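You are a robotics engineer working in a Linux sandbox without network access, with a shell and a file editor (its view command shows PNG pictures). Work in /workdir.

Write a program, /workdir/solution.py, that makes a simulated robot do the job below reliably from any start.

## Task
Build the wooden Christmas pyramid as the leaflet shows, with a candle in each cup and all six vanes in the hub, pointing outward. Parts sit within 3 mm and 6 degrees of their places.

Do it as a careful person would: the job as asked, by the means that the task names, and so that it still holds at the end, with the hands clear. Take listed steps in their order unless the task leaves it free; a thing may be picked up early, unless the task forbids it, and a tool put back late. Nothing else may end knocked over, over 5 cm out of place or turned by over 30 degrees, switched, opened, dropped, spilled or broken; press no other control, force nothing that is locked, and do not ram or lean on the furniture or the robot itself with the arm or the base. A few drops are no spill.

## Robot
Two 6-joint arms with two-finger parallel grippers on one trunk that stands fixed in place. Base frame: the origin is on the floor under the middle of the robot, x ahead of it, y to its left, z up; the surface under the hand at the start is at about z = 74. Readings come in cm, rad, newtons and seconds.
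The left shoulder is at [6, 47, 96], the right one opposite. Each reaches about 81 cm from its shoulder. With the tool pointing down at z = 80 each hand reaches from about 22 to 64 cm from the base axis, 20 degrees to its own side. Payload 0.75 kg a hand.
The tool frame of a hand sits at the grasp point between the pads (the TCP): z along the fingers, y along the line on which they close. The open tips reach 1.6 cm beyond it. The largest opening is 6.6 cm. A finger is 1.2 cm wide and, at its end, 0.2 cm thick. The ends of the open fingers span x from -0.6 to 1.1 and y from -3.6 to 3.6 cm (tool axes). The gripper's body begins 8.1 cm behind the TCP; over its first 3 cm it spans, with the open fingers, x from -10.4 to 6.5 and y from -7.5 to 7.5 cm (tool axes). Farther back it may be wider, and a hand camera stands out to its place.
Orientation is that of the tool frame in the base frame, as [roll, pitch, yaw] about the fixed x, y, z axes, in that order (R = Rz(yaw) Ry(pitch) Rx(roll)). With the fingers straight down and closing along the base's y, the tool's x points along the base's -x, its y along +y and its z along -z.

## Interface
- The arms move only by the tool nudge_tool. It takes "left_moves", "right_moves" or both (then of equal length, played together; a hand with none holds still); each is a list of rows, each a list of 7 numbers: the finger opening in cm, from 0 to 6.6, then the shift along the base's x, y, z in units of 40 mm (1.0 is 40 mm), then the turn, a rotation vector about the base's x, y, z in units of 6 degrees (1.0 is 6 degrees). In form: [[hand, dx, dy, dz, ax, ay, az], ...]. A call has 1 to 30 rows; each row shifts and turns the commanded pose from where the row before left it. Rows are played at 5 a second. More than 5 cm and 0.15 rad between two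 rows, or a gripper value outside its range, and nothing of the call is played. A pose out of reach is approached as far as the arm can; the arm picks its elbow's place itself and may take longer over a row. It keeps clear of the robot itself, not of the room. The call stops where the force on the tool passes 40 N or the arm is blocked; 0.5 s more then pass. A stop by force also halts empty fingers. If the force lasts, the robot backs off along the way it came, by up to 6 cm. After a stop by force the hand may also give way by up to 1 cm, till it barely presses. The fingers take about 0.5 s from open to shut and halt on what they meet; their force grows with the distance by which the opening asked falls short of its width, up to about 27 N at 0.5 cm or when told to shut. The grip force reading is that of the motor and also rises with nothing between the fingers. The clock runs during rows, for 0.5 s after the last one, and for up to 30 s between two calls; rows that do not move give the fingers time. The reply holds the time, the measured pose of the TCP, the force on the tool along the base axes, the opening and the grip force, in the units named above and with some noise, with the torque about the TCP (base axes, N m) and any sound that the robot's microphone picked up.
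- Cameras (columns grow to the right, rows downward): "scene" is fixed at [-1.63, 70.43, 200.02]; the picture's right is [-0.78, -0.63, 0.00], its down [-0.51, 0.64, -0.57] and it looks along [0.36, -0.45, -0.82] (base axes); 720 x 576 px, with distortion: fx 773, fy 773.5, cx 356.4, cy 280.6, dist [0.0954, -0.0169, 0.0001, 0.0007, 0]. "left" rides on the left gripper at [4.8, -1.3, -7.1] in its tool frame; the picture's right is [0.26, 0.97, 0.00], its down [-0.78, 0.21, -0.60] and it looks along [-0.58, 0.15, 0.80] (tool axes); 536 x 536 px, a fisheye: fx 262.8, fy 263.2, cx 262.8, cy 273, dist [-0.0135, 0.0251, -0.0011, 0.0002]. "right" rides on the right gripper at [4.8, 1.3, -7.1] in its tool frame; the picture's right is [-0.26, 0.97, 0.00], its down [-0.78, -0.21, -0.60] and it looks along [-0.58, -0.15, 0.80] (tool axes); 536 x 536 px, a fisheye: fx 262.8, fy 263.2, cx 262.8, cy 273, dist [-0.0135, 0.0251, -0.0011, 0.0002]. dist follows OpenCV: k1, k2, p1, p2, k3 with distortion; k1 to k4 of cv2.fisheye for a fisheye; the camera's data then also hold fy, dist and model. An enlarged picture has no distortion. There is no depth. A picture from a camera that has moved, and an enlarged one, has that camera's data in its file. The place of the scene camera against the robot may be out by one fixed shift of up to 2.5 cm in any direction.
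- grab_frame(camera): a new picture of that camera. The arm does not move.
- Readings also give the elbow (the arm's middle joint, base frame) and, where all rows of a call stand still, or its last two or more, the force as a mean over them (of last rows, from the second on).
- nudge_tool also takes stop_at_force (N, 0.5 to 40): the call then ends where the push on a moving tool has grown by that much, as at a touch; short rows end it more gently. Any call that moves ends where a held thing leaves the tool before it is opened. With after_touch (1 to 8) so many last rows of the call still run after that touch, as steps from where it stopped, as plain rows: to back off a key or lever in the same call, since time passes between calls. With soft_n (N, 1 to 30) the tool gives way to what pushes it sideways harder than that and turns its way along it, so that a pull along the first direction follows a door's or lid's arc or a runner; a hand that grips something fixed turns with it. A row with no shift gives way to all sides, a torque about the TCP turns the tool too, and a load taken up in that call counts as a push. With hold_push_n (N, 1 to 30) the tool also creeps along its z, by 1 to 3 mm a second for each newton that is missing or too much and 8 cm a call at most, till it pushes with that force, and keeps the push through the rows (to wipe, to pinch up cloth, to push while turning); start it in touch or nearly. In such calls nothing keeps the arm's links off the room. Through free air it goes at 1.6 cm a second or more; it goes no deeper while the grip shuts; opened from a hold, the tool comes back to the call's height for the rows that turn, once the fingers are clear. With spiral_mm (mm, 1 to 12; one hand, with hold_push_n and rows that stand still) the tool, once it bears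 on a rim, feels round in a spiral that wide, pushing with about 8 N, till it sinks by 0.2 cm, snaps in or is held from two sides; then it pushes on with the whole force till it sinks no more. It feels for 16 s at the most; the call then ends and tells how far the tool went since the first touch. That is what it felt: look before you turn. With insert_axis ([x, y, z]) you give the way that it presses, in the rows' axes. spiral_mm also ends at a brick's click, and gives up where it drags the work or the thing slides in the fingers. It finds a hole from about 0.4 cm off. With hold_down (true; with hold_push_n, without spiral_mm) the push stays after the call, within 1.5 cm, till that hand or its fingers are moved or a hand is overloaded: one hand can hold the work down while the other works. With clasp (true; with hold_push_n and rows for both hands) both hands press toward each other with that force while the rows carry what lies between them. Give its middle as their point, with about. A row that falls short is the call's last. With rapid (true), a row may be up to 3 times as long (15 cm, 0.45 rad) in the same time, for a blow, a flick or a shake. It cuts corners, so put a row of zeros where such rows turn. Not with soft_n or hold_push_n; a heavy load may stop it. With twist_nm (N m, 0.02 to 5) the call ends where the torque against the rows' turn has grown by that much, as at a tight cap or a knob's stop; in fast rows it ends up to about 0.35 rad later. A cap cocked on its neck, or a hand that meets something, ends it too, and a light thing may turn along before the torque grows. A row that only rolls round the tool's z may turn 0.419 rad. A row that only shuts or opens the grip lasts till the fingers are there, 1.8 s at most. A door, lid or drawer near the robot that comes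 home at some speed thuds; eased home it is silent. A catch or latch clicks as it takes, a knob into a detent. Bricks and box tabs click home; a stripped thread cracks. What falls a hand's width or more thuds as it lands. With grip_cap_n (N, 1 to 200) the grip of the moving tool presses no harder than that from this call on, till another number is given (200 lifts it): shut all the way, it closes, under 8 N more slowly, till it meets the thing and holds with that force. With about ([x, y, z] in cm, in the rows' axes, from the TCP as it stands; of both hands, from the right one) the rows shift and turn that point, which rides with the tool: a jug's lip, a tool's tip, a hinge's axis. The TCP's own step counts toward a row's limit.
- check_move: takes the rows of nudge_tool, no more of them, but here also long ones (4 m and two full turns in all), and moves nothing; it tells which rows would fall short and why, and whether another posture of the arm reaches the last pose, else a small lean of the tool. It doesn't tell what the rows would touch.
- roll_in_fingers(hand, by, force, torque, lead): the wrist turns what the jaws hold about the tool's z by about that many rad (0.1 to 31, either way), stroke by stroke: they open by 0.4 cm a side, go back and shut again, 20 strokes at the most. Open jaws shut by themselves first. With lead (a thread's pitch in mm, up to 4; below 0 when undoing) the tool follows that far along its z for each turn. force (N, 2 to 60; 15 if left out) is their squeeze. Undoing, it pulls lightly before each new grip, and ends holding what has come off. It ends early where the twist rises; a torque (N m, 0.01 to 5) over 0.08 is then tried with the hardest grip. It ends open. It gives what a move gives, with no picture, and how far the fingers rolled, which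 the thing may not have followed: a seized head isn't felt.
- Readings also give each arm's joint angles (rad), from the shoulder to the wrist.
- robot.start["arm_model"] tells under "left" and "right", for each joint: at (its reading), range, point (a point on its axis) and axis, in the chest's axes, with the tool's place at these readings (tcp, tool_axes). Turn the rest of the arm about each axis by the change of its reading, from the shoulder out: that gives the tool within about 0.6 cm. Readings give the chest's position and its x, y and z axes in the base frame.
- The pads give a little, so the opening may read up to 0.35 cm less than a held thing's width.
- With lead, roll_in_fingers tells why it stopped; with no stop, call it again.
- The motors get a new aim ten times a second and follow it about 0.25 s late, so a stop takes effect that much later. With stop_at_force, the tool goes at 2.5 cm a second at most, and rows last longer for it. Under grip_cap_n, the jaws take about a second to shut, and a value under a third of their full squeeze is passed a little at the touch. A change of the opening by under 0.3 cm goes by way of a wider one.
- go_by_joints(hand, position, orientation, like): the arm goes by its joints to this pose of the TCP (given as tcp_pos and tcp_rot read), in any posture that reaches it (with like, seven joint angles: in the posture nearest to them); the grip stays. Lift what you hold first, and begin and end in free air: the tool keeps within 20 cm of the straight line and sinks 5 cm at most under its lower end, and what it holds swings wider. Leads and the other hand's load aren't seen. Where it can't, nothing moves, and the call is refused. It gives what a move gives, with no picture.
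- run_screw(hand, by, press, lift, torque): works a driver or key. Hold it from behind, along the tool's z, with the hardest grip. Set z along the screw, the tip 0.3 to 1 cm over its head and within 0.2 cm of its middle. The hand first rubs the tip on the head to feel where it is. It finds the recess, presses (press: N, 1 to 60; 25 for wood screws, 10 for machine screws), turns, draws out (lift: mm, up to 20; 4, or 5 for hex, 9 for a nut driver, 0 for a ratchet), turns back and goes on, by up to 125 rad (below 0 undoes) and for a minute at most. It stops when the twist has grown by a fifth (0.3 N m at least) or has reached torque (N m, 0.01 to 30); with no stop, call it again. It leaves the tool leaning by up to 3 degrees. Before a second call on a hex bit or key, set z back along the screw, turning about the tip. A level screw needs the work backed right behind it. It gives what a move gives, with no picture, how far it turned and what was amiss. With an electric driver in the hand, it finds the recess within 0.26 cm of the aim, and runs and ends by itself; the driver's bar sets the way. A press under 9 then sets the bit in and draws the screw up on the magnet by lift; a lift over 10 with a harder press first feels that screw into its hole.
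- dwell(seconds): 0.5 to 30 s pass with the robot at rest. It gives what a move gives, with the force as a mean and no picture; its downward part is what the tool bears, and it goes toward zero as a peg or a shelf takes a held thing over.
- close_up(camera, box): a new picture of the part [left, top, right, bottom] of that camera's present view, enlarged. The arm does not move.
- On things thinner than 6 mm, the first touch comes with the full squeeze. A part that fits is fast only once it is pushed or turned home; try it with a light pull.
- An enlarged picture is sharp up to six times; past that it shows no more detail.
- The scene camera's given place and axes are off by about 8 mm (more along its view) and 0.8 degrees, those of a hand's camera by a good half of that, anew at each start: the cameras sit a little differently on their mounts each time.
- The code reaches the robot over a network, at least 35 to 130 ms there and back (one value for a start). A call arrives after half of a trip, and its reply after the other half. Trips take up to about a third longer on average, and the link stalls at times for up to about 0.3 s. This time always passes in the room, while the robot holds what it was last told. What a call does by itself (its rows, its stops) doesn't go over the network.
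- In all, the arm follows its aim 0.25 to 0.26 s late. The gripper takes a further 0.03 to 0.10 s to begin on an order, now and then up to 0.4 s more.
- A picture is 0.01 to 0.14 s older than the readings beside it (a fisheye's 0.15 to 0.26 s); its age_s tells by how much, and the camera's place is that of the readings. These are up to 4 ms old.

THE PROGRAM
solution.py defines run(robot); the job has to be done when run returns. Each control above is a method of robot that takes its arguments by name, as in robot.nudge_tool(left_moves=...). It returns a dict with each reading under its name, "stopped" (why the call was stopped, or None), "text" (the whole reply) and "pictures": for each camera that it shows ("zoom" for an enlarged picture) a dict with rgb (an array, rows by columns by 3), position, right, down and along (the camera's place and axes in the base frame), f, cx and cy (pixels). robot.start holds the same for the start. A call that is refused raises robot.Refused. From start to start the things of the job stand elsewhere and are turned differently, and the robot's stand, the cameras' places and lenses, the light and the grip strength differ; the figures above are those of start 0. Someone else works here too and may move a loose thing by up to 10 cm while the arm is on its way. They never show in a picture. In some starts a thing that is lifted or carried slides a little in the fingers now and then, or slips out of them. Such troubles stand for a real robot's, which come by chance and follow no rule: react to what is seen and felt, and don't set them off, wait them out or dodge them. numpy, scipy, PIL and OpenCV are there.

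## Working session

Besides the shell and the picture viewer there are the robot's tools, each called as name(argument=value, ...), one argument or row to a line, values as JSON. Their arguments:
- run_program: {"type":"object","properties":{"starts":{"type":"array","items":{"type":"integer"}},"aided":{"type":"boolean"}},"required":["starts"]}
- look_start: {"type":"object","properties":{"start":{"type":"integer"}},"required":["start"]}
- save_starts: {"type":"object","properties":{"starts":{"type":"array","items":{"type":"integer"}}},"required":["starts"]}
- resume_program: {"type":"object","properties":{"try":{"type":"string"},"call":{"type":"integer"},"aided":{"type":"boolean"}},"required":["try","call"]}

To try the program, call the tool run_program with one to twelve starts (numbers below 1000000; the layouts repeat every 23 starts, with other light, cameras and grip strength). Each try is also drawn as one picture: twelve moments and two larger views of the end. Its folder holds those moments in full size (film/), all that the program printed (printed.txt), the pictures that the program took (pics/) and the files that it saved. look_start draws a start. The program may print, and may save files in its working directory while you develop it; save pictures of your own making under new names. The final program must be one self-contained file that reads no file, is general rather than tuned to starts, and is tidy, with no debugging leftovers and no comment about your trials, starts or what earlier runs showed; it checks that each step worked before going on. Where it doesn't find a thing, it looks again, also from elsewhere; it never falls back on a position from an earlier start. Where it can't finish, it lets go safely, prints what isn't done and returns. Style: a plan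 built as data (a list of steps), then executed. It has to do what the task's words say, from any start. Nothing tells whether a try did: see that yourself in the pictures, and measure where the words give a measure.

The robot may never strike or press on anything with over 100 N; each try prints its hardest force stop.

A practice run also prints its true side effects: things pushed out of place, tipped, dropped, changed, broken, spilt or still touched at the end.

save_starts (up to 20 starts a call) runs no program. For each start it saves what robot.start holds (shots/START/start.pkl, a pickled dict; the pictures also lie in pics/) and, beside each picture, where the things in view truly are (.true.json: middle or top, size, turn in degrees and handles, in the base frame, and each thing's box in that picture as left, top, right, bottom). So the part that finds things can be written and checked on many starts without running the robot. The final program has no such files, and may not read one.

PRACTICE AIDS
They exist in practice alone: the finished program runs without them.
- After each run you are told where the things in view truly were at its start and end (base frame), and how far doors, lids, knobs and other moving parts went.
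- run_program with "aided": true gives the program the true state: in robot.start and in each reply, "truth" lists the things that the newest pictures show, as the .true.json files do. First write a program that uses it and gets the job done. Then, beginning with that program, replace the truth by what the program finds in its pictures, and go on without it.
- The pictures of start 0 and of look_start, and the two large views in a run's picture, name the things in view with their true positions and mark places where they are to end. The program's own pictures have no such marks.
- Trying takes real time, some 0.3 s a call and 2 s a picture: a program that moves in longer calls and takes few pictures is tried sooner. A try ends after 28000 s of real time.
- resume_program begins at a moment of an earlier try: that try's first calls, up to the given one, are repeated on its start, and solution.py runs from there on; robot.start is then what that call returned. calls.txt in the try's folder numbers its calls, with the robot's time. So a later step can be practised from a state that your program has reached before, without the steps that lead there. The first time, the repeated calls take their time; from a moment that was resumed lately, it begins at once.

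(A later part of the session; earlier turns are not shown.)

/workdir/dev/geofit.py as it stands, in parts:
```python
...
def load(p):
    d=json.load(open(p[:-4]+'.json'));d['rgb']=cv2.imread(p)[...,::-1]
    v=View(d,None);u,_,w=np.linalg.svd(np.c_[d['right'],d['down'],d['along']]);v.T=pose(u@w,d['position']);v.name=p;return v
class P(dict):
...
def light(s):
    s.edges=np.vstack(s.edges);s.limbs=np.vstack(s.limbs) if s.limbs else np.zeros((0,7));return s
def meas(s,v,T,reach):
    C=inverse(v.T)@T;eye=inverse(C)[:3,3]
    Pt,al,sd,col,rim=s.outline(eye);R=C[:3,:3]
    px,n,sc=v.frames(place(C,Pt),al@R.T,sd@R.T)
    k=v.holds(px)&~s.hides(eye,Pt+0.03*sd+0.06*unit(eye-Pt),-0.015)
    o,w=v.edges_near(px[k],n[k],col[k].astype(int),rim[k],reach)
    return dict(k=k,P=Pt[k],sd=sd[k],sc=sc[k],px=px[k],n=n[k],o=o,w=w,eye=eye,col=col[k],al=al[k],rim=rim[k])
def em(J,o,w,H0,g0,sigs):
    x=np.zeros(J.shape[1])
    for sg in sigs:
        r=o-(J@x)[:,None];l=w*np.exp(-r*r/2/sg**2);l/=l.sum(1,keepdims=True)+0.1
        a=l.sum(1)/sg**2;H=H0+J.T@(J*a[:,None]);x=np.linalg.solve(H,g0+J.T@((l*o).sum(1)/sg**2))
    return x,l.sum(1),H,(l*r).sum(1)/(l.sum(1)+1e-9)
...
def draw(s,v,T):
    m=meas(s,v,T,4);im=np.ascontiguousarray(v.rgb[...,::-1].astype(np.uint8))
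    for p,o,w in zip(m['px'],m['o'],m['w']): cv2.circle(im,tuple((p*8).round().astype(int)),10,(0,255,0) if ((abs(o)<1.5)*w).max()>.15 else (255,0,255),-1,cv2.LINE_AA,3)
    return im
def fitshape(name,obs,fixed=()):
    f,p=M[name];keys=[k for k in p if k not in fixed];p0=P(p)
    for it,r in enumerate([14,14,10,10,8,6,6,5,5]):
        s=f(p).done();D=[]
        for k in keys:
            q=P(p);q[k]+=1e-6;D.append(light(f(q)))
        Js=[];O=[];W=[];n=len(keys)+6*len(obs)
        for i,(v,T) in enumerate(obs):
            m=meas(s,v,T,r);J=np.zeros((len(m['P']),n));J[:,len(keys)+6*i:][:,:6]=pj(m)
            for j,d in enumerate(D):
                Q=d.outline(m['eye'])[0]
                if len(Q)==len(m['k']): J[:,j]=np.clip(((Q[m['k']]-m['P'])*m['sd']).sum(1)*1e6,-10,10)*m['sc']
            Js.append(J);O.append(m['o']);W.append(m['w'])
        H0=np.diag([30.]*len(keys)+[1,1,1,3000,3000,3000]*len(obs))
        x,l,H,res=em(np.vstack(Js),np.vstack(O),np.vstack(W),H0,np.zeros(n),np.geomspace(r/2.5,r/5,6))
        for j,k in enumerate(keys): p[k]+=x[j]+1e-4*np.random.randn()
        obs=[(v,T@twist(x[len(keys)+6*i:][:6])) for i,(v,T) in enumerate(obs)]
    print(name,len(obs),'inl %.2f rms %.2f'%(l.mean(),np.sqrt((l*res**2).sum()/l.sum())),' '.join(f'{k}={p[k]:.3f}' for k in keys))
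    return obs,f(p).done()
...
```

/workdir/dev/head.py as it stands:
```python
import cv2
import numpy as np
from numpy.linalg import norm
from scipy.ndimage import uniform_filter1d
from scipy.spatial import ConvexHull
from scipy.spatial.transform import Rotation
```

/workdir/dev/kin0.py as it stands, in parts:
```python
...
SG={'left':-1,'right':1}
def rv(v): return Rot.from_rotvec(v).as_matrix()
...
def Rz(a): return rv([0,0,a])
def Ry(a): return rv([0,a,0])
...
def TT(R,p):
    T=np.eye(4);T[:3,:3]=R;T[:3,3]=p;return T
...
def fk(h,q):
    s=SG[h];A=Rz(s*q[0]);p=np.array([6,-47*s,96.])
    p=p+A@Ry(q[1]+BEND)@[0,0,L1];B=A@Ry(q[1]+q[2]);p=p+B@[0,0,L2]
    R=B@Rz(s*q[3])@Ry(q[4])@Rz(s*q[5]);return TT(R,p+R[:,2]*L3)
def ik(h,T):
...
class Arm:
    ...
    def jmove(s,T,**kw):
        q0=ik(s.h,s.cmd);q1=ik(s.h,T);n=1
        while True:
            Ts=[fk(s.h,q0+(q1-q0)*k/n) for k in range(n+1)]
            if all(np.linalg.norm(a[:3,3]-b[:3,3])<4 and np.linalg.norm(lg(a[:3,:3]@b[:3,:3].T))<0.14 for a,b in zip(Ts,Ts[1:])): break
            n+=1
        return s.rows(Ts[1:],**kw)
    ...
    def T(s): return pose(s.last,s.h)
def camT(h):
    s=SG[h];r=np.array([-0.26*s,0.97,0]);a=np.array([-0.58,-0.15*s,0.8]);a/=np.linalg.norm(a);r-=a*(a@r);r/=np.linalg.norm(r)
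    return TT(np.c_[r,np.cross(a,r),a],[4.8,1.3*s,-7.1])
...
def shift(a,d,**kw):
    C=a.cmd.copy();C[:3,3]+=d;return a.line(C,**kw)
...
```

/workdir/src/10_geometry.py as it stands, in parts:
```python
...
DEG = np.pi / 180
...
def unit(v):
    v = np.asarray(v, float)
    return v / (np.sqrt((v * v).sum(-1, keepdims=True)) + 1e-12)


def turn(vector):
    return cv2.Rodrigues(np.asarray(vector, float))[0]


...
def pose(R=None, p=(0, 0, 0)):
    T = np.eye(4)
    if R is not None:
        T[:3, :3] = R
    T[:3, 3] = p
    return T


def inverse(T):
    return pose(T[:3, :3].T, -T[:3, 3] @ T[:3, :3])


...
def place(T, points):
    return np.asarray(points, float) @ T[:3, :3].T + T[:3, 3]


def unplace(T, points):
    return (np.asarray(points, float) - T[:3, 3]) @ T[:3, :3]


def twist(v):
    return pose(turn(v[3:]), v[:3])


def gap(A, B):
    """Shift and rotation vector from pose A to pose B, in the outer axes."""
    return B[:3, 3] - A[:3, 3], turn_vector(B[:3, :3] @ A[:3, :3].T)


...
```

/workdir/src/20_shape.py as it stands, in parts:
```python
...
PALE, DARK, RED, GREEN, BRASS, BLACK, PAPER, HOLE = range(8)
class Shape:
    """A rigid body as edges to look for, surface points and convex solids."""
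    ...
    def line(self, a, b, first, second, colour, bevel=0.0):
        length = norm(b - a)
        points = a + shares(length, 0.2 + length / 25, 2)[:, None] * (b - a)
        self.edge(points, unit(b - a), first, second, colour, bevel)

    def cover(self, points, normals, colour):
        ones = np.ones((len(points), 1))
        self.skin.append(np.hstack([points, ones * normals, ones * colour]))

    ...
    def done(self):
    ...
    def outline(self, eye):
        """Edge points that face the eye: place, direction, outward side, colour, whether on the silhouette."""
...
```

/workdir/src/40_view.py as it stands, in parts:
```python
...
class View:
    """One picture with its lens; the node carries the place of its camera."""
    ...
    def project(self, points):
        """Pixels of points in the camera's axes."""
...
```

View /workdir/m.png

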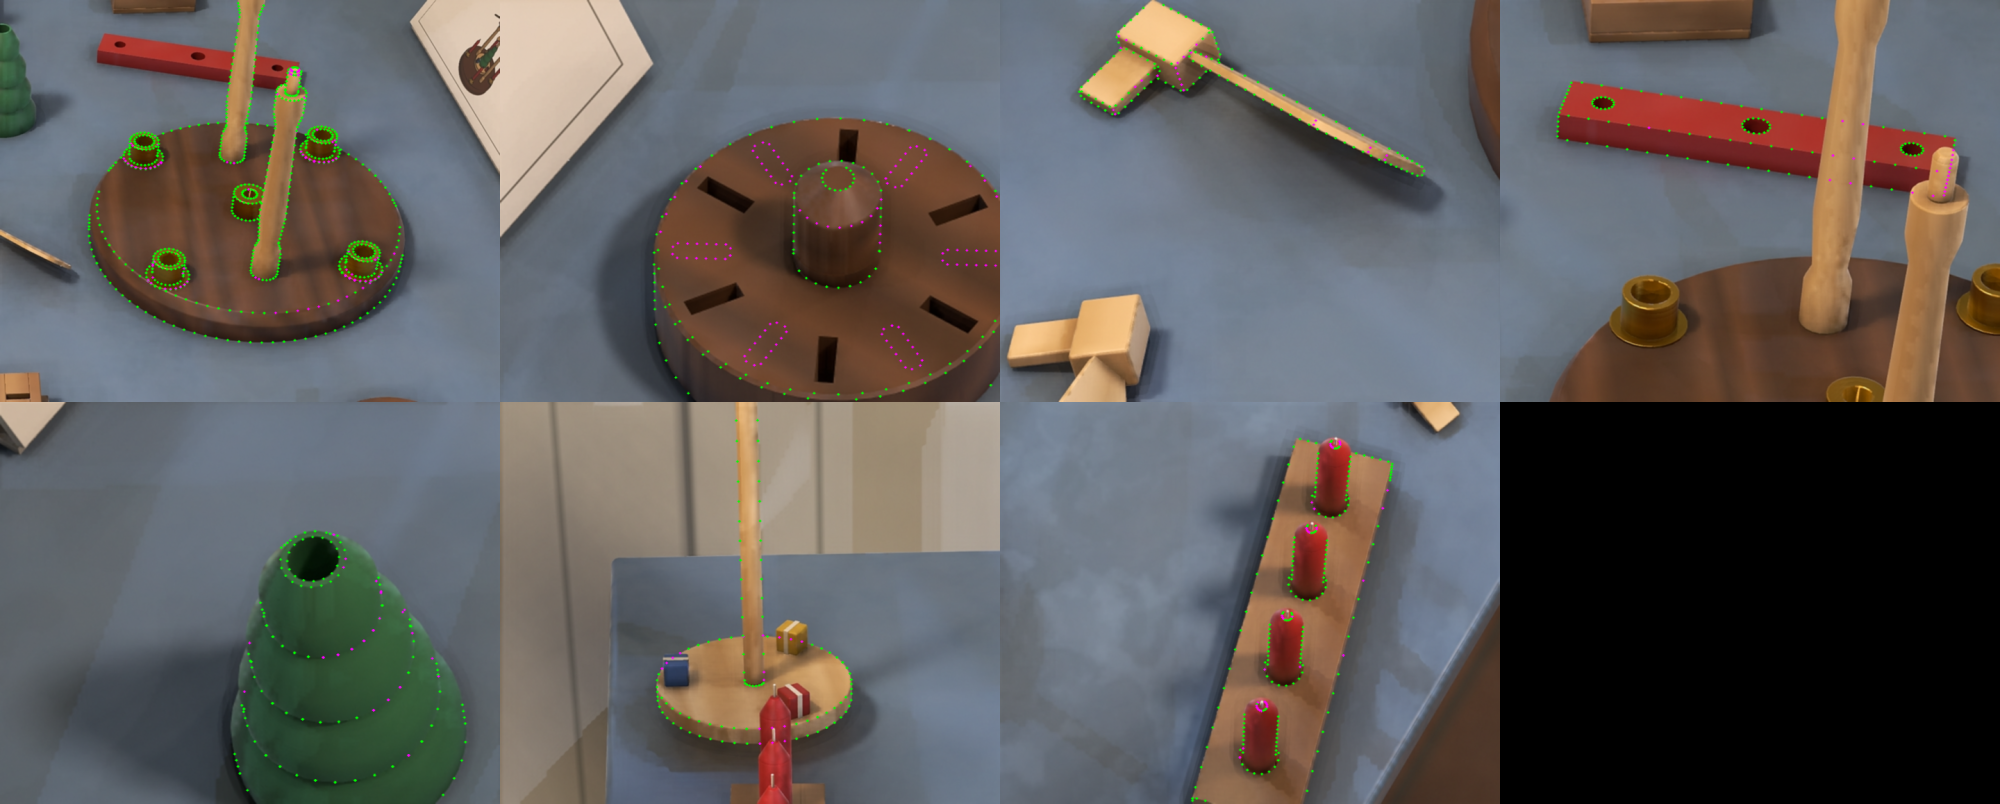

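```bash
cd /workdir && python3 - <<'E'
import cv2,numpy as np,pickle
from scipy.spatial.transform import Rotation as Rot
def g(im,s): return cv2.resize((255*(im/255.)**0.55).astype(np.uint8),None,fx=s,fy=s,interpolation=cv2.INTER_CUBIC)
a=g(cv2.imread('runs/007_start5/pics/061_left.png'),1.8);b=g(cv2.imread('runs/007_start5/pics/116_right.png')[165:433,190:458],3.6)
cv2.imwrite('m.png',np.hstack([a,b]))
np.set_printoptions(precision=4,suppress=True,linewidth=200)
for h in ['left','right']:
  for s in range(4):
    d=pickle.load(open(f'shots/{s}/start.pkl','rb'));p=d['pictures'][h];R=Rot.from_euler('xyz',d[h+'_tcp_rot']).as_matrix()
    print(h,R.T@(p['position']-d[h+'_tcp_pos']),R.T@p['right'],R.T@p['along'],p['f'],p['fy'],p['cx'],p['cy'],p['dist'])
E
```

```text
left [ 4.8531 -1.3454 -7.1017] [ 0.2571  0.9663 -0.002 ] [-0.5761  0.1548  0.8025] 262.8 263.2 262.8 273.0 [-0.0135  0.0251 -0.0011  0.0002]
left [ 4.852  -1.2381 -7.1094] [ 0.2563  0.9666 -0.001 ] [-0.5768  0.1538  0.8024] 262.8 263.2 262.8 273.0 [-0.0135  0.0251 -0.0011  0.0002]
left [ 4.7818 -1.2852 -7.0998] [ 0.256   0.9667 -0.0015] [-0.5774  0.1541  0.8018] 262.8 263.2 262.8 273.0 [-0.0135  0.0251 -0.0011  0.0002]
left [ 4.879  -1.2911 -7.1063] [0.2537 0.9673 0.0009] [-0.577   0.1506  0.8027] 262.8 263.2 262.8 273.0 [-0.0135  0.0251 -0.0011  0.0002]
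right [ 4.8223  1.2854 -7.1341] [-0.2559  0.9667  0.    ] [-0.5768 -0.1527  0.8025] 262.8 263.2 262.8 273.0 [-0.0135  0.0251 -0.0011  0.0002]
right [ 4.796   1.3118 -7.12  ] [-0.2546  0.967  -0.0013] [-0.5766 -0.1507  0.8029] 262.8 263.2 262.8 273.0 [-0.0135  0.0251 -0.0011  0.0002]
right [ 4.8063  1.2619 -7.1189] [-0.2568  0.9664 -0.0006] [-0.5757 -0.1525  0.8033] 262.8 263.2 262.8 273.0 [-0.0135  0.0251 -0.0011  0.0002]
right [ 4.8     1.2737 -7.1171] [-0.2583  0.966   0.0008] [-0.5753 -0.1545  0.8032] 262.8 263.2 262.8 273.0 [-0.0135  0.0251 -0.0011  0.0002]
```

View /workdir/m.png

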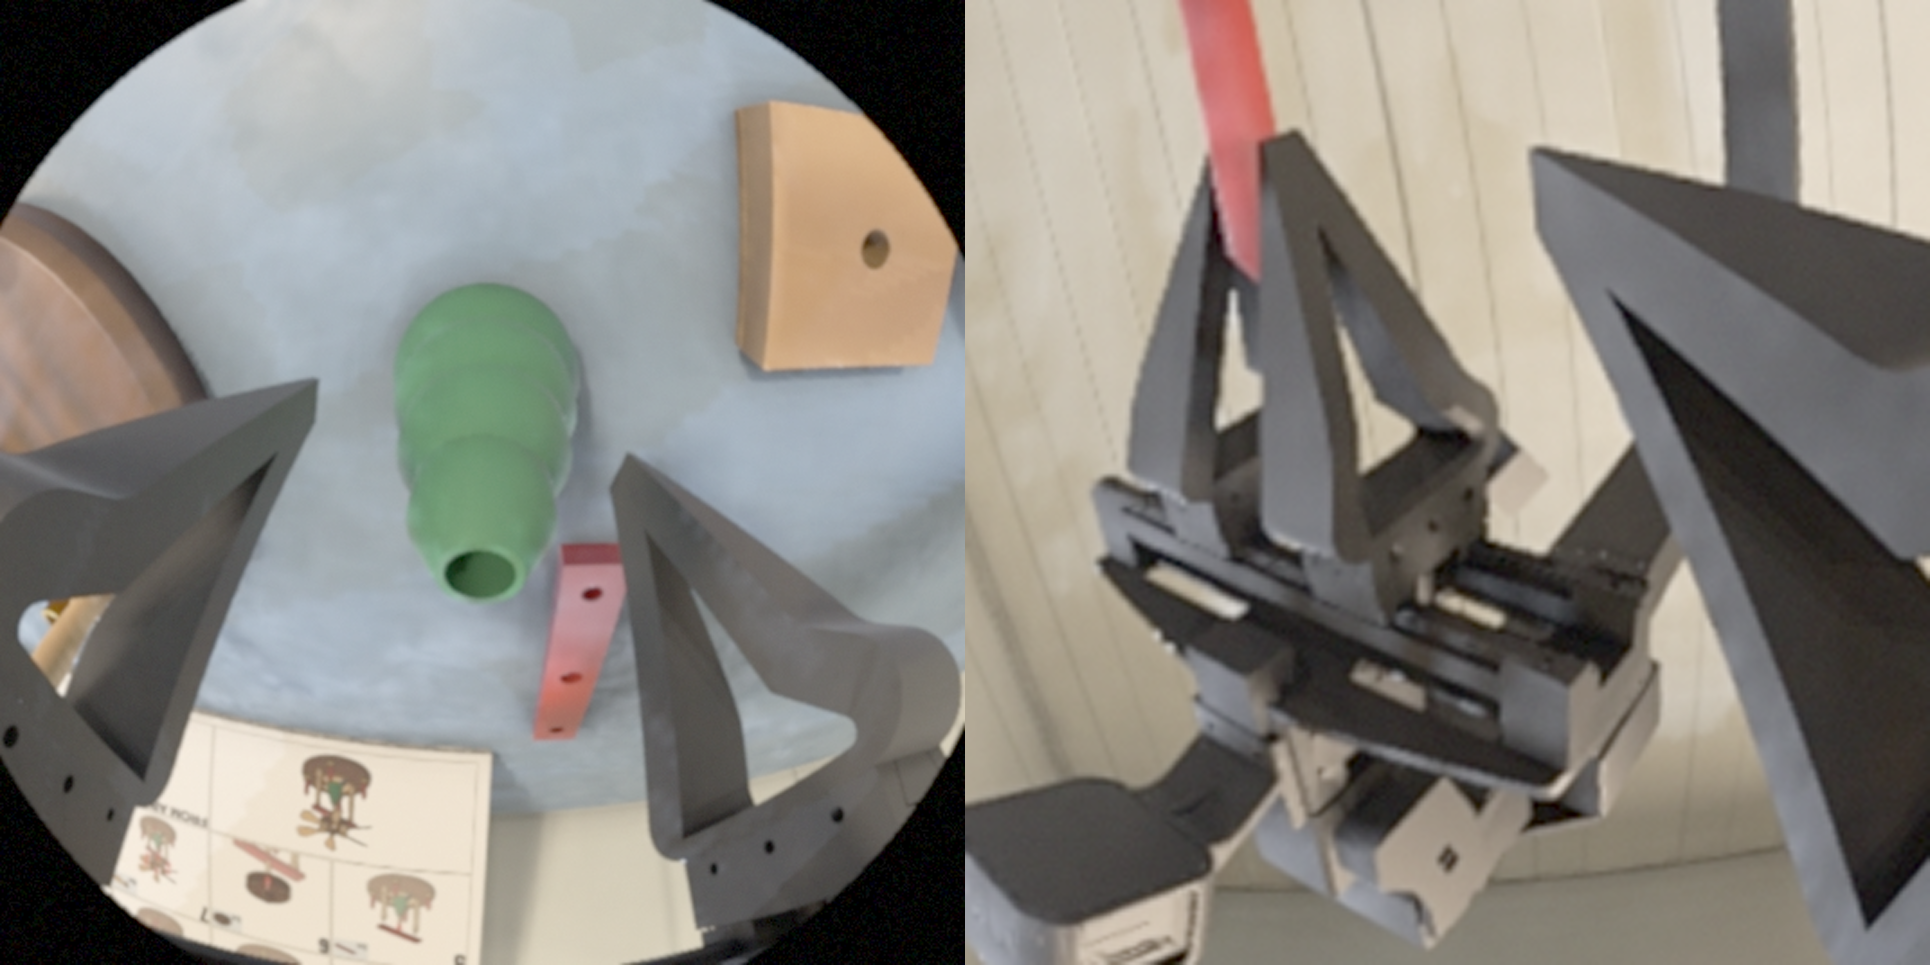

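```bash
cd /workdir && cat > dev/fingerfit.py <<'E'
exec(open('/workdir/dev/geofit.py').read().split("if __name__")[0])
import pickle
from scipy.optimize import least_squares
def mount(h):
    s=1 if h=='right' else -1
    return pose(turn(Z*s*14.8*DEG)@turn(-Y*36.6*DEG)@turn(Z*90*DEG),[4.82,1.29*s,-7.11])
print(mount('left'))
v=load('/workdir/runs/007_start5/pics/061_left.png');C=inverse(mount('left'))
for y,L in ((3.3,[(628,455),(612,487),(650,830),(860,622),(648,530),(682,835),(775,690),(915,628),(850,750),(695,920)]),(-3.3,[(318,380),(316,420),(168,795),(135,497),(278,455),(145,780),(40,492)])):
  for u in L:
    r=least_squares(lambda a:v.project(place(C,[a[0],y,a[1]]))-np.array(u)/1.8,[0,0]);print(y,u,r.x)
E
python3 dev/fingerfit.py; python3 - <<'E'
import cv2,numpy as np,pickle
ims=[]
for h in ['left','right']:
    A=np.array([pickle.load(open(f'/workdir/shots/{s}/start.pkl','rb'))['pictures'][h]['rgb'] for s in range(26)]).astype(float)
    ims.append((255*(A.mean(0)/255)**.6)[...,::-1])
ims.append(255*(cv2.imread('/workdir/runs/008_start5/pics/189_left.png')/255.)**.6)
cv2.imwrite('/workdir/m.png',np.hstack(ims).astype(np.uint8))
E
```

```text
[[ 0.255 -0.776 -0.576  4.82 ]
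 [ 0.967  0.205  0.152 -1.29 ]
 [ 0.    -0.596  0.803 -7.11 ]
 [ 0.     0.     0.     1.   ]]
3.3 (628, 455) [0.608 1.275]
3.3 (612, 487) [-0.273  1.265]
3.3 (650, 830) [-1.819 -5.673]
3.3 (860, 622) [ 2.75  -5.046]
3.3 (648, 530) [ 0.252 -0.793]
3.3 (682, 835) [-1.052 -5.977]
3.3 (775, 690) [ 1.356 -4.935]
3.3 (915, 628) [ 3.216 -5.529]
3.3 (850, 750) [ 1.973 -6.088]
3.3 (695, 920) [-1.115 -7.253]
-3.3 (318, 380) [0.779 1.04 ]
-3.3 (316, 420) [-0.217  1.215]
-3.3 (168, 795) [-0.816 -6.103]
-3.3 (135, 497) [ 2.442 -4.777]
-3.3 (278, 455) [ 0.473 -1.188]
-3.3 (145, 780) [-0.031 -6.175]
-3.3 (40, 492) [ 3.151 -5.634]
```

View /workdir/m.png

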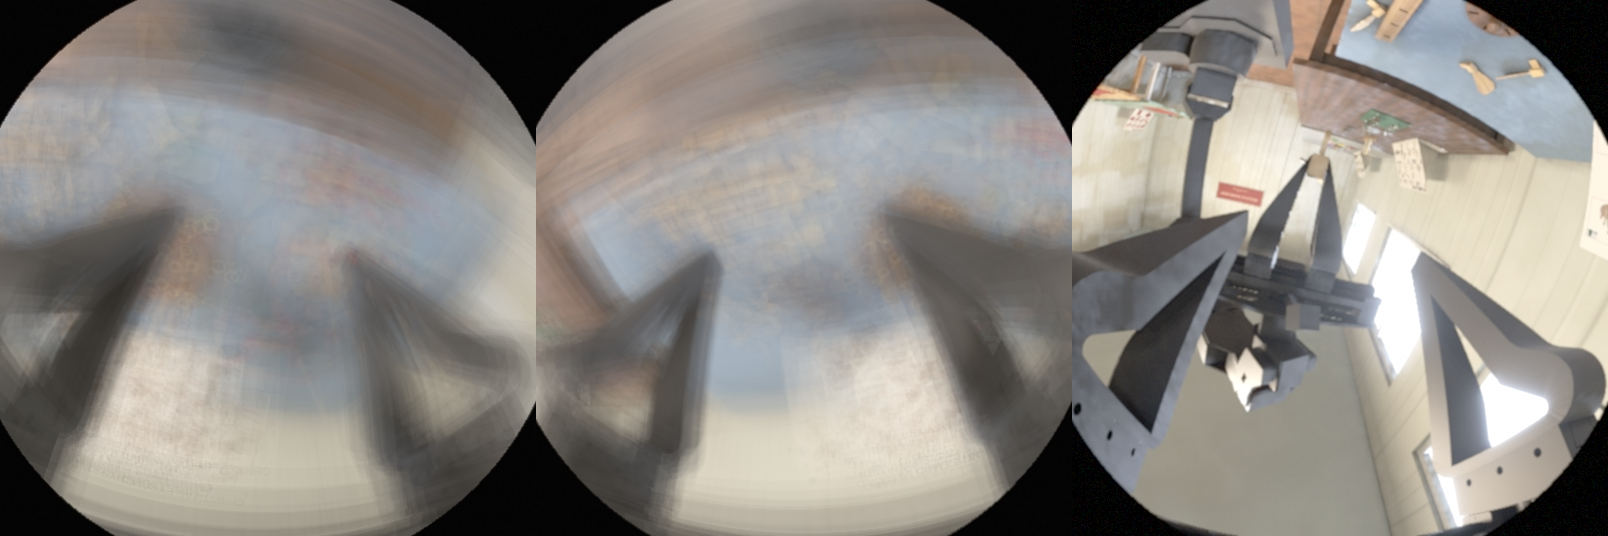

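```bash
cd /workdir && cat > dev/fingerfit.py <<'E'
exec(open('/workdir/dev/geofit.py').read().split("if __name__")[0])
import pickle
def mount(h):
    s=1 if h=='right' else -1
    return pose(turn(Z*s*14.8*DEG)@turn(-Y*36.6*DEG)@turn(Z*90*DEG),[4.82,1.29*s,-7.11])
def hand(p,w):
    s=Shape()
    for sg in (1,-1):
        def pt(x,z,o=0): return np.array([x,sg*(w/2+p.y0+p.k*(1.5-z)+o*(p.t0+p.k2*(1.5-z))),z])
        inn=unit([0,-sg,-p.k]);out=unit([0,sg,p.k+p.k2])
        o=[(p.xd,-4.3),(p.xa,p.za),(p.xb,p.zb),(p.xc,-5.)]
        ns=[unit([b[1]-a[1],0,a[0]-b[0]]) for a,b in zip(o,o[1:])]
        for a,b,n in zip(o,o[1:],ns):
            s.line(pt(*a),pt(*b),inn,n,BLACK);s.line(pt(*a,1),pt(*b,1),out,n,BLACK)
        s.line(pt(p.xw,p.zw),pt(p.x1,-5),inn,X,HOLE);s.line(pt(p.xw,p.zw),pt(p.x2,-2.5),inn,-X,HOLE)
        s.hulls.append(np.array([pt(*a,k) for a in o for k in (0,1)]));s.cover(s.hulls[-1],inn,BLACK)
    return s
p=P(y0=0,k=.07,t0=.1,k2=.25,xd=2.3,xa=.7,za=1.3,xb=-.25,zb=1.3,xc=-1.5,xw=.3,zw=-.9,x1=-.7,x2=.7)
obs=[];cams={}
for h in ['left','right']:
    for s in range(26):
        v=View(pickle.load(open(f'/workdir/shots/{s}/start.pkl','rb'))['pictures'][h],None);obs.append((v,6.6,(h,s)));cams[h,s]=mount(h)
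for f,w,h in [('007_start5/pics/016_left',.86,'left'),('007_start5/pics/065_left',3.47,'left'),('007_start5/pics/107_left',1.25,'left'),('007_start5/pics/140_right',.01,'right'),('008_start5/pics/102_zoom',2.07,'right'),('008_start5/pics/142_zoom',1.08,'right'),('008_start5/pics/098_zoom',6.6,'right'),('008_start5/pics/073_zoom',6.6,'left')]*2:
    obs.append((load(f'/workdir/runs/{f}.png'),w,(h,5)))
keys=list(p);ck=list(cams);n=len(keys)+6*len(ck);S=np.diag(1/np.array([.25]*3+[.005]*3)**2)
for r in [40,40,30,30,20,20,14,10,8,6,5,4,4]:
    Js=[];O=[];W=[];cache={}
    for k in keys: p[k]+=1e-5*np.random.randn()
    for v,w,c in obs:
        if w not in cache: cache[w]=hand(p,w).done(),[light(hand(P({**p,k:p[k]+1e-6}),w)) for k in keys]
        s,D=cache[w];v.T=cams[c];m=meas(s,v,np.eye(4),r);J=np.zeros((len(m['P']),n),np.float32)
        sd=m['sd']@v.T[:3,:3];J[:,len(keys)+6*ck.index(c):][:,:6]=-m['sc'][:,None]*np.c_[sd,np.cross(unplace(v.T,m['P']),sd)]
        for j,d in enumerate(D):
            Q=d.outline(m['eye'])[0]
            if len(Q)==len(m['k']): J[:,j]=np.clip(((Q[m['k']]-m['P'])*m['sd']).sum(1)*1e6,-10,10)*m['sc']
        Js.append(J);O.append(m['o']);W.append(m['w'])
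    H0=np.zeros((n,n));g=np.zeros(n);H0[:len(keys),:len(keys)]=np.eye(len(keys))*30;E=[]
    for i,c in enumerate(ck):
        sl=slice(len(keys)+6*i,len(keys)+6*i+6);H0[sl,sl]=S;e=np.r_[gap(np.eye(4),inverse(mount(c[0]))@cams[c])];g[sl]=-S@e;E.append(e)
    x,l,H,res=em(np.vstack(Js),np.vstack(O),np.vstack(W),H0,g,np.geomspace(r/2.5,r/5,4))
    for j,k in enumerate(keys): p[k]+=x[j]
    for i,c in enumerate(ck): cams[c]=cams[c]@twist(x[len(keys)+6*i:][:6])
print('inl %.2f rms %.2f'%(l.mean(),np.sqrt((l*res**2).sum()/l.sum())),' '.join(f'{k}={p[k]:.3f}' for k in keys));print(np.mean(E,0),np.std(E,0),np.abs(E).max(0))
ims=[]
for v,w,c in obs[-8:]: v.T=cams[c];v.rgb=255*(v.rgb/255)**.6;ims.append(cv2.resize(draw(hand(p,w).done(),v,np.eye(4)),(450,450)))
cv2.imwrite('/workdir/m.png',np.vstack([np.hstack(ims[:4]),np.hstack(ims[4:])]))
E
time python3 dev/fingerfit.py
```

```text
inl 0.71 rms 0.32 y0=0.021 k=0.097 t0=0.197 k2=0.348 xd=2.015 xa=0.866 za=1.600 xb=-0.139 zb=1.601 xc=-2.485 xw=-0.103 zw=1.699 x1=-2.486 x2=0.686
[ 0.032 -0.01  -0.005  0.001  0.002  0.001] [0.279 0.222 0.547 0.003 0.004 0.004] [0.676 0.519 1.173 0.008 0.009 0.011]
real	0m7.400s
user	0m10.069s
sys	0m0.407s
```

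View /workdir/m.png

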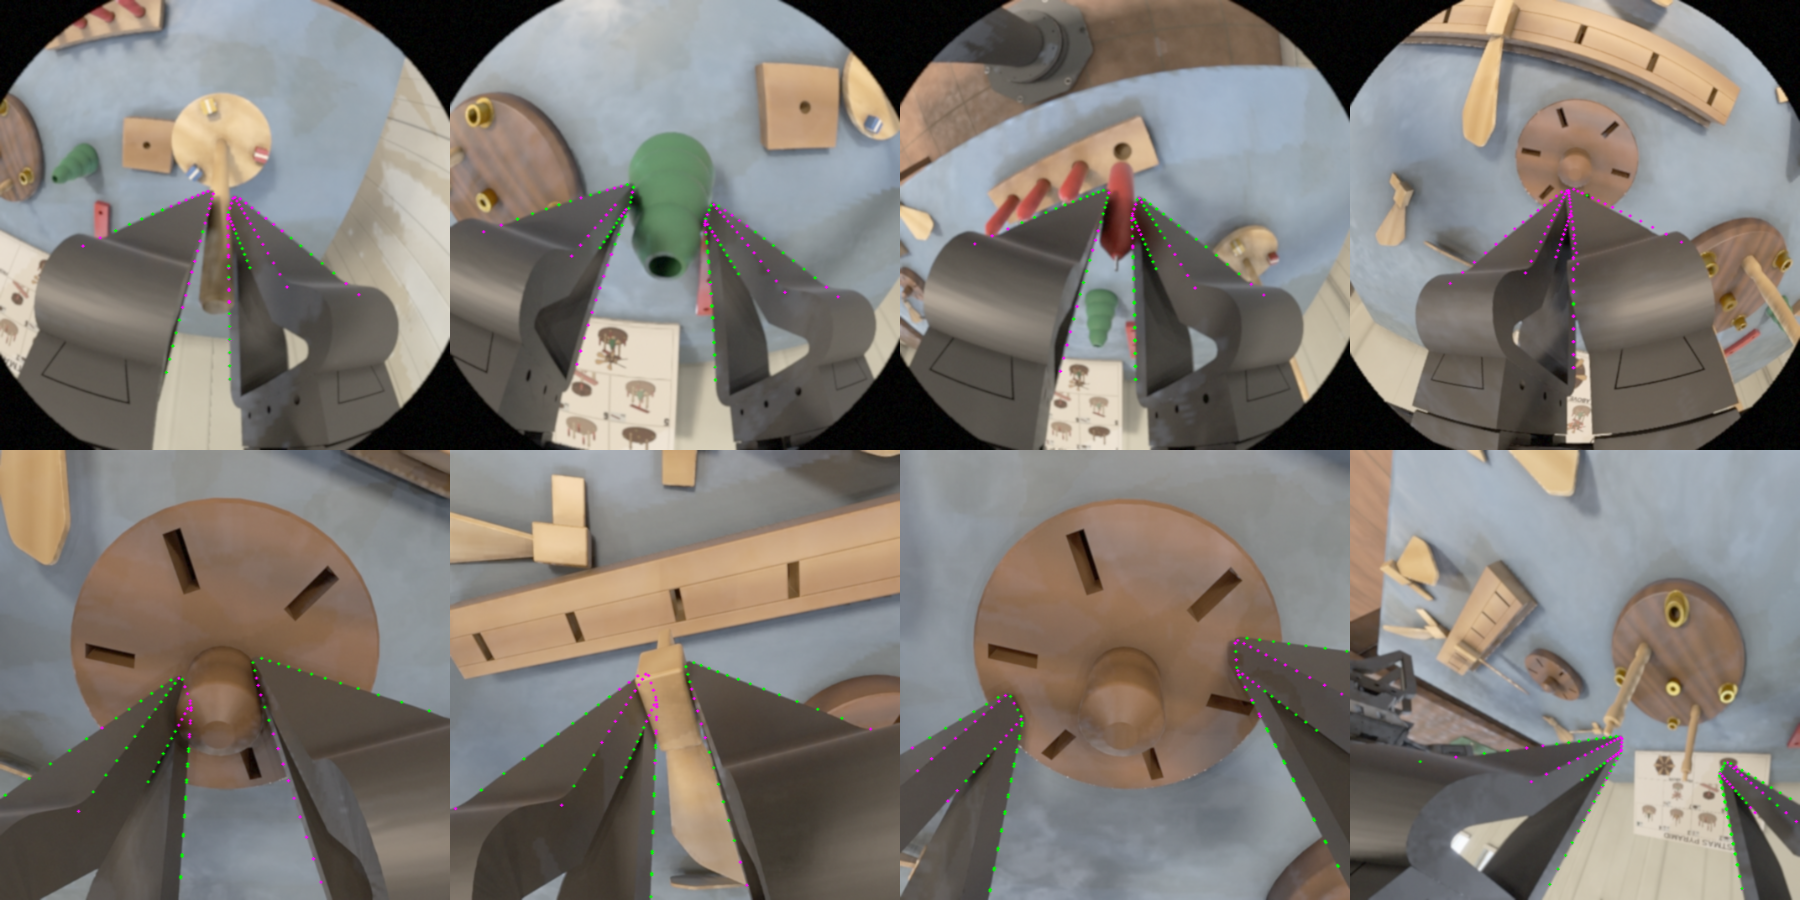

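```bash
cd /workdir && cat dev/kin0.py - > solution.py <<'E'
def run(robot):
    L=Arm(robot,'left');R=Arm(robot,'right')
    for a in (L,R): a.cmd[:3,:3]=Ry(np.pi);a.cmd[2,3]+=0.5
    A=np.array
    shift(L,[0,0,6]);shift(R,[0,0,6])
    park=A([0.,-0.7,2.2,0,1.0,0])
    for a in (L,R):
        a.jmove(fk(a.h,park));T=a.cmd
        a.last=robot.go_by_joints(hand=a.h,position=list(T[:3,3]),orientation=list(Rot.from_matrix(T[:3,:3]).as_euler('xyz')),like=list(np.insert(park,2,0)))
    tr=robot.grab_frame(camera='scene')['truth'];log=[];rng=np.random.default_rng(1)
    def snap(a,tag):
        a.line(a.cmd,n=1)
        p=robot.grab_frame(camera=a.h)['pictures'][a.h];log.append((tag,a.h,a.cmd.copy(),a.T,p,a.last[a.h+'_force']))
    for a in (L,R):
        n=0
        while n<30:
            P=A([rng.uniform(28,56),-SG[a.h]*rng.uniform(-5,35),rng.uniform(101,112)])
            az=np.arctan2(P[1]+47*SG[a.h],P[0]-6)
            T=TT(Rz(az)@rv([rng.normal()*.35,-rng.uniform(-0.2,0.9),0])@Ry(np.pi)@Rz(rng.uniform(-2.8,2.8)),P)
            C=T@camT(a.h);d=A([52,3,78])-C[:3,3];d=d/np.linalg.norm(d)@C[:3,:3]
            q=ik(a.h,T)
            if q is None or d[2]<0.75 or d[1]>-0.1 or q[4]<.35 or abs(q[5])>2.8: continue
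            n+=1;a.jmove(T);snap(a,'far')
        T=TT(Rz(SG[a.h]*0.7)@Ry(np.pi-0.7)@Rz(2.6),[45,-SG[a.h]*8,104]);q=ik(a.h,T);a.jmove(T)
        for k in range(10):
            a.jmove(fk(a.h,q+0.04*rng.choice([-1,1],6)));a.line(T,n=4);snap(a,'near')
        a.jmove(fk(a.h,park))
    pickle.dump((tr,log),open('log.pkl','wb'))
E
```

```text
(no output)
```

run_program(
  starts=[19,22],
  aided=true,
)

```text
start 19: the program ran to its end; ended at 375 s after 277 calls; force stops 0; side effects: none; picture: runs/009_start19/film.png
truly, at the start (base frame, cm): pyramid base middle [56.5, 1.6, 83.0], turned -114.0 degrees; small red candle middle [34.4, 27.4, 78.1], turned -92.0 degrees; small red candle middle [34.3, 23.4, 78.1], turned -92.0 degrees; small red candle middle [34.2, 19.4, 78.1], turned -92.0 degrees; small red candle middle [34.1, 15.4, 78.1], turned -92.0 degrees; carousel spindle middle [65.5, 34.7, 83.4], turned -60.0 degrees; turned fir middle [36.1, 7.4, 78.0], turned -179.0 degrees; red crossbar middle [44.7, 30.4, 74.6], turned -83.0 degrees; fan hub middle [57.0, -20.6, 76.6], turned 88.0 degrees; fan vane middle [32.1, -7.0, 75.0], turned 152.0 degrees; fan vane middle [41.2, -21.5, 76.6], turned 0.0 degrees; fan vane middle [47.0, -33.2, 75.0], turned 53.0 degrees; fan vane middle [66.4, -32.1, 75.0], turned 111.0 degrees; fan vane middle [30.1, -24.8, 75.0], turned 81.0 degrees; fan vane middle [44.7, -48.0, 75.0], turned -168.0 degrees; candle block middle [34.2, 21.4, 75.0], turned -92.0 degrees
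truly, at the end (base frame, cm): pyramid base middle [49.5, -1.7, 83.0], turned -113.0 degrees; small red candle middle [34.4, 27.4, 78.1], turned -92.0 degrees; small red candle middle [34.3, 23.4, 78.1], turned -92.0 degrees; small red candle middle [34.2, 19.4, 78.1], turned -92.0 degrees; carousel spindle middle [65.5, 34.7, 83.4], turned -60.0 degrees; turned fir middle [36.1, 7.4, 78.0], turned -179.0 degrees; red crossbar middle [44.7, 30.4, 74.6], turned -83.0 degrees; fan hub middle [57.0, -20.6, 76.6], turned 88.0 degrees; fan vane middle [32.1, -7.0, 75.0], turned 152.0 degrees; fan vane middle [41.2, -21.5, 76.6], turned 0.0 degrees; fan vane middle [47.0, -33.2, 75.0], turned 53.0 degrees; fan vane middle [66.4, -32.1, 75.0], turned 111.0 degrees; fan vane middle [30.1, -24.8, 75.0], turned 81.0 degrees; fan vane middle [44.7, -48.0, 75.0], turned -168.0 degrees; vane block middle [37.0, -29.0, 75.3], turned -90.0 degrees; candle block middle [34.2, 21.4, 75.0], turned -92.0 degrees

start 22: the program ran to its end; ended at 384 s after 277 calls; force stops 0; side effects: none; picture: runs/009_start22/film.png
truly, at the start (base frame, cm): pyramid base middle [51.4, 0.7, 83.0], turned -93.0 degrees; small red candle middle [33.3, 27.8, 78.1], turned -95.0 degrees; small red candle middle [32.9, 23.8, 78.1], turned -95.0 degrees; small red candle middle [32.6, 19.9, 78.1], turned -95.0 degrees; small red candle middle [32.2, 15.9, 78.1], turned -95.0 degrees; carousel spindle middle [47.0, 20.4, 83.9], turned -72.0 degrees; turned fir middle [41.5, 42.7, 78.0], turned 41.0 degrees; red crossbar middle [66.5, 22.6, 74.6], turned 86.0 degrees; fan hub middle [62.7, -29.6, 76.6], turned 7.0 degrees; fan vane middle [32.7, -46.7, 75.0], turned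 -93.0 degrees; fan vane middle [34.1, -9.5, 75.0], turned -139.0 degrees; fan vane middle [31.2, 4.6, 75.0], turned 76.0 degrees; fan vane middle [62.9, -17.8, 75.0], turned -21.0 degrees; fan vane middle [41.2, -36.5, 76.6], turned 0.0 degrees; fan vane middle [54.3, -44.0, 75.0], turned 144.0 degrees; vane block middle [37.0, -29.0, 75.3], turned -90.0 degrees
truly, at the end (base frame, cm): pyramid base middle [51.4, 0.7, 83.0], turned -93.0 degrees; small red candle middle [33.3, 27.8, 78.1], turned -95.0 degrees; small red candle middle [32.9, 23.8, 78.1], turned -95.0 degrees; small red candle middle [32.6, 19.9, 78.1], turned -95.0 degrees; small red candle middle [32.2, 15.9, 78.1], turned -95.0 degrees; carousel spindle middle [47.0, 20.4, 83.9], turned -72.0 degrees; turned fir middle [41.5, 42.7, 78.0], turned 41.0 degrees; red crossbar middle [66.5, 22.6, 74.6], turned 86.0 degrees; fan hub middle [62.7, -29.6, 76.6], turned 7.0 degrees; fan vane middle [32.7, -46.7, 75.0], turned -93.0 degrees; fan vane middle [34.1, -9.5, 75.0], turned -139.0 degrees; fan vane middle [31.2, 4.6, 75.0], turned 76.0 degrees; fan vane middle [62.9, -17.8, 75.0], turned -21.0 degrees; fan vane middle [41.2, -36.5, 76.6], turned 0.0 degrees; fan vane middle [54.3, -44.0, 75.0], turned 144.0 degrees; vane block middle [37.0, -29.0, 75.3], turned -90.0 degrees
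```

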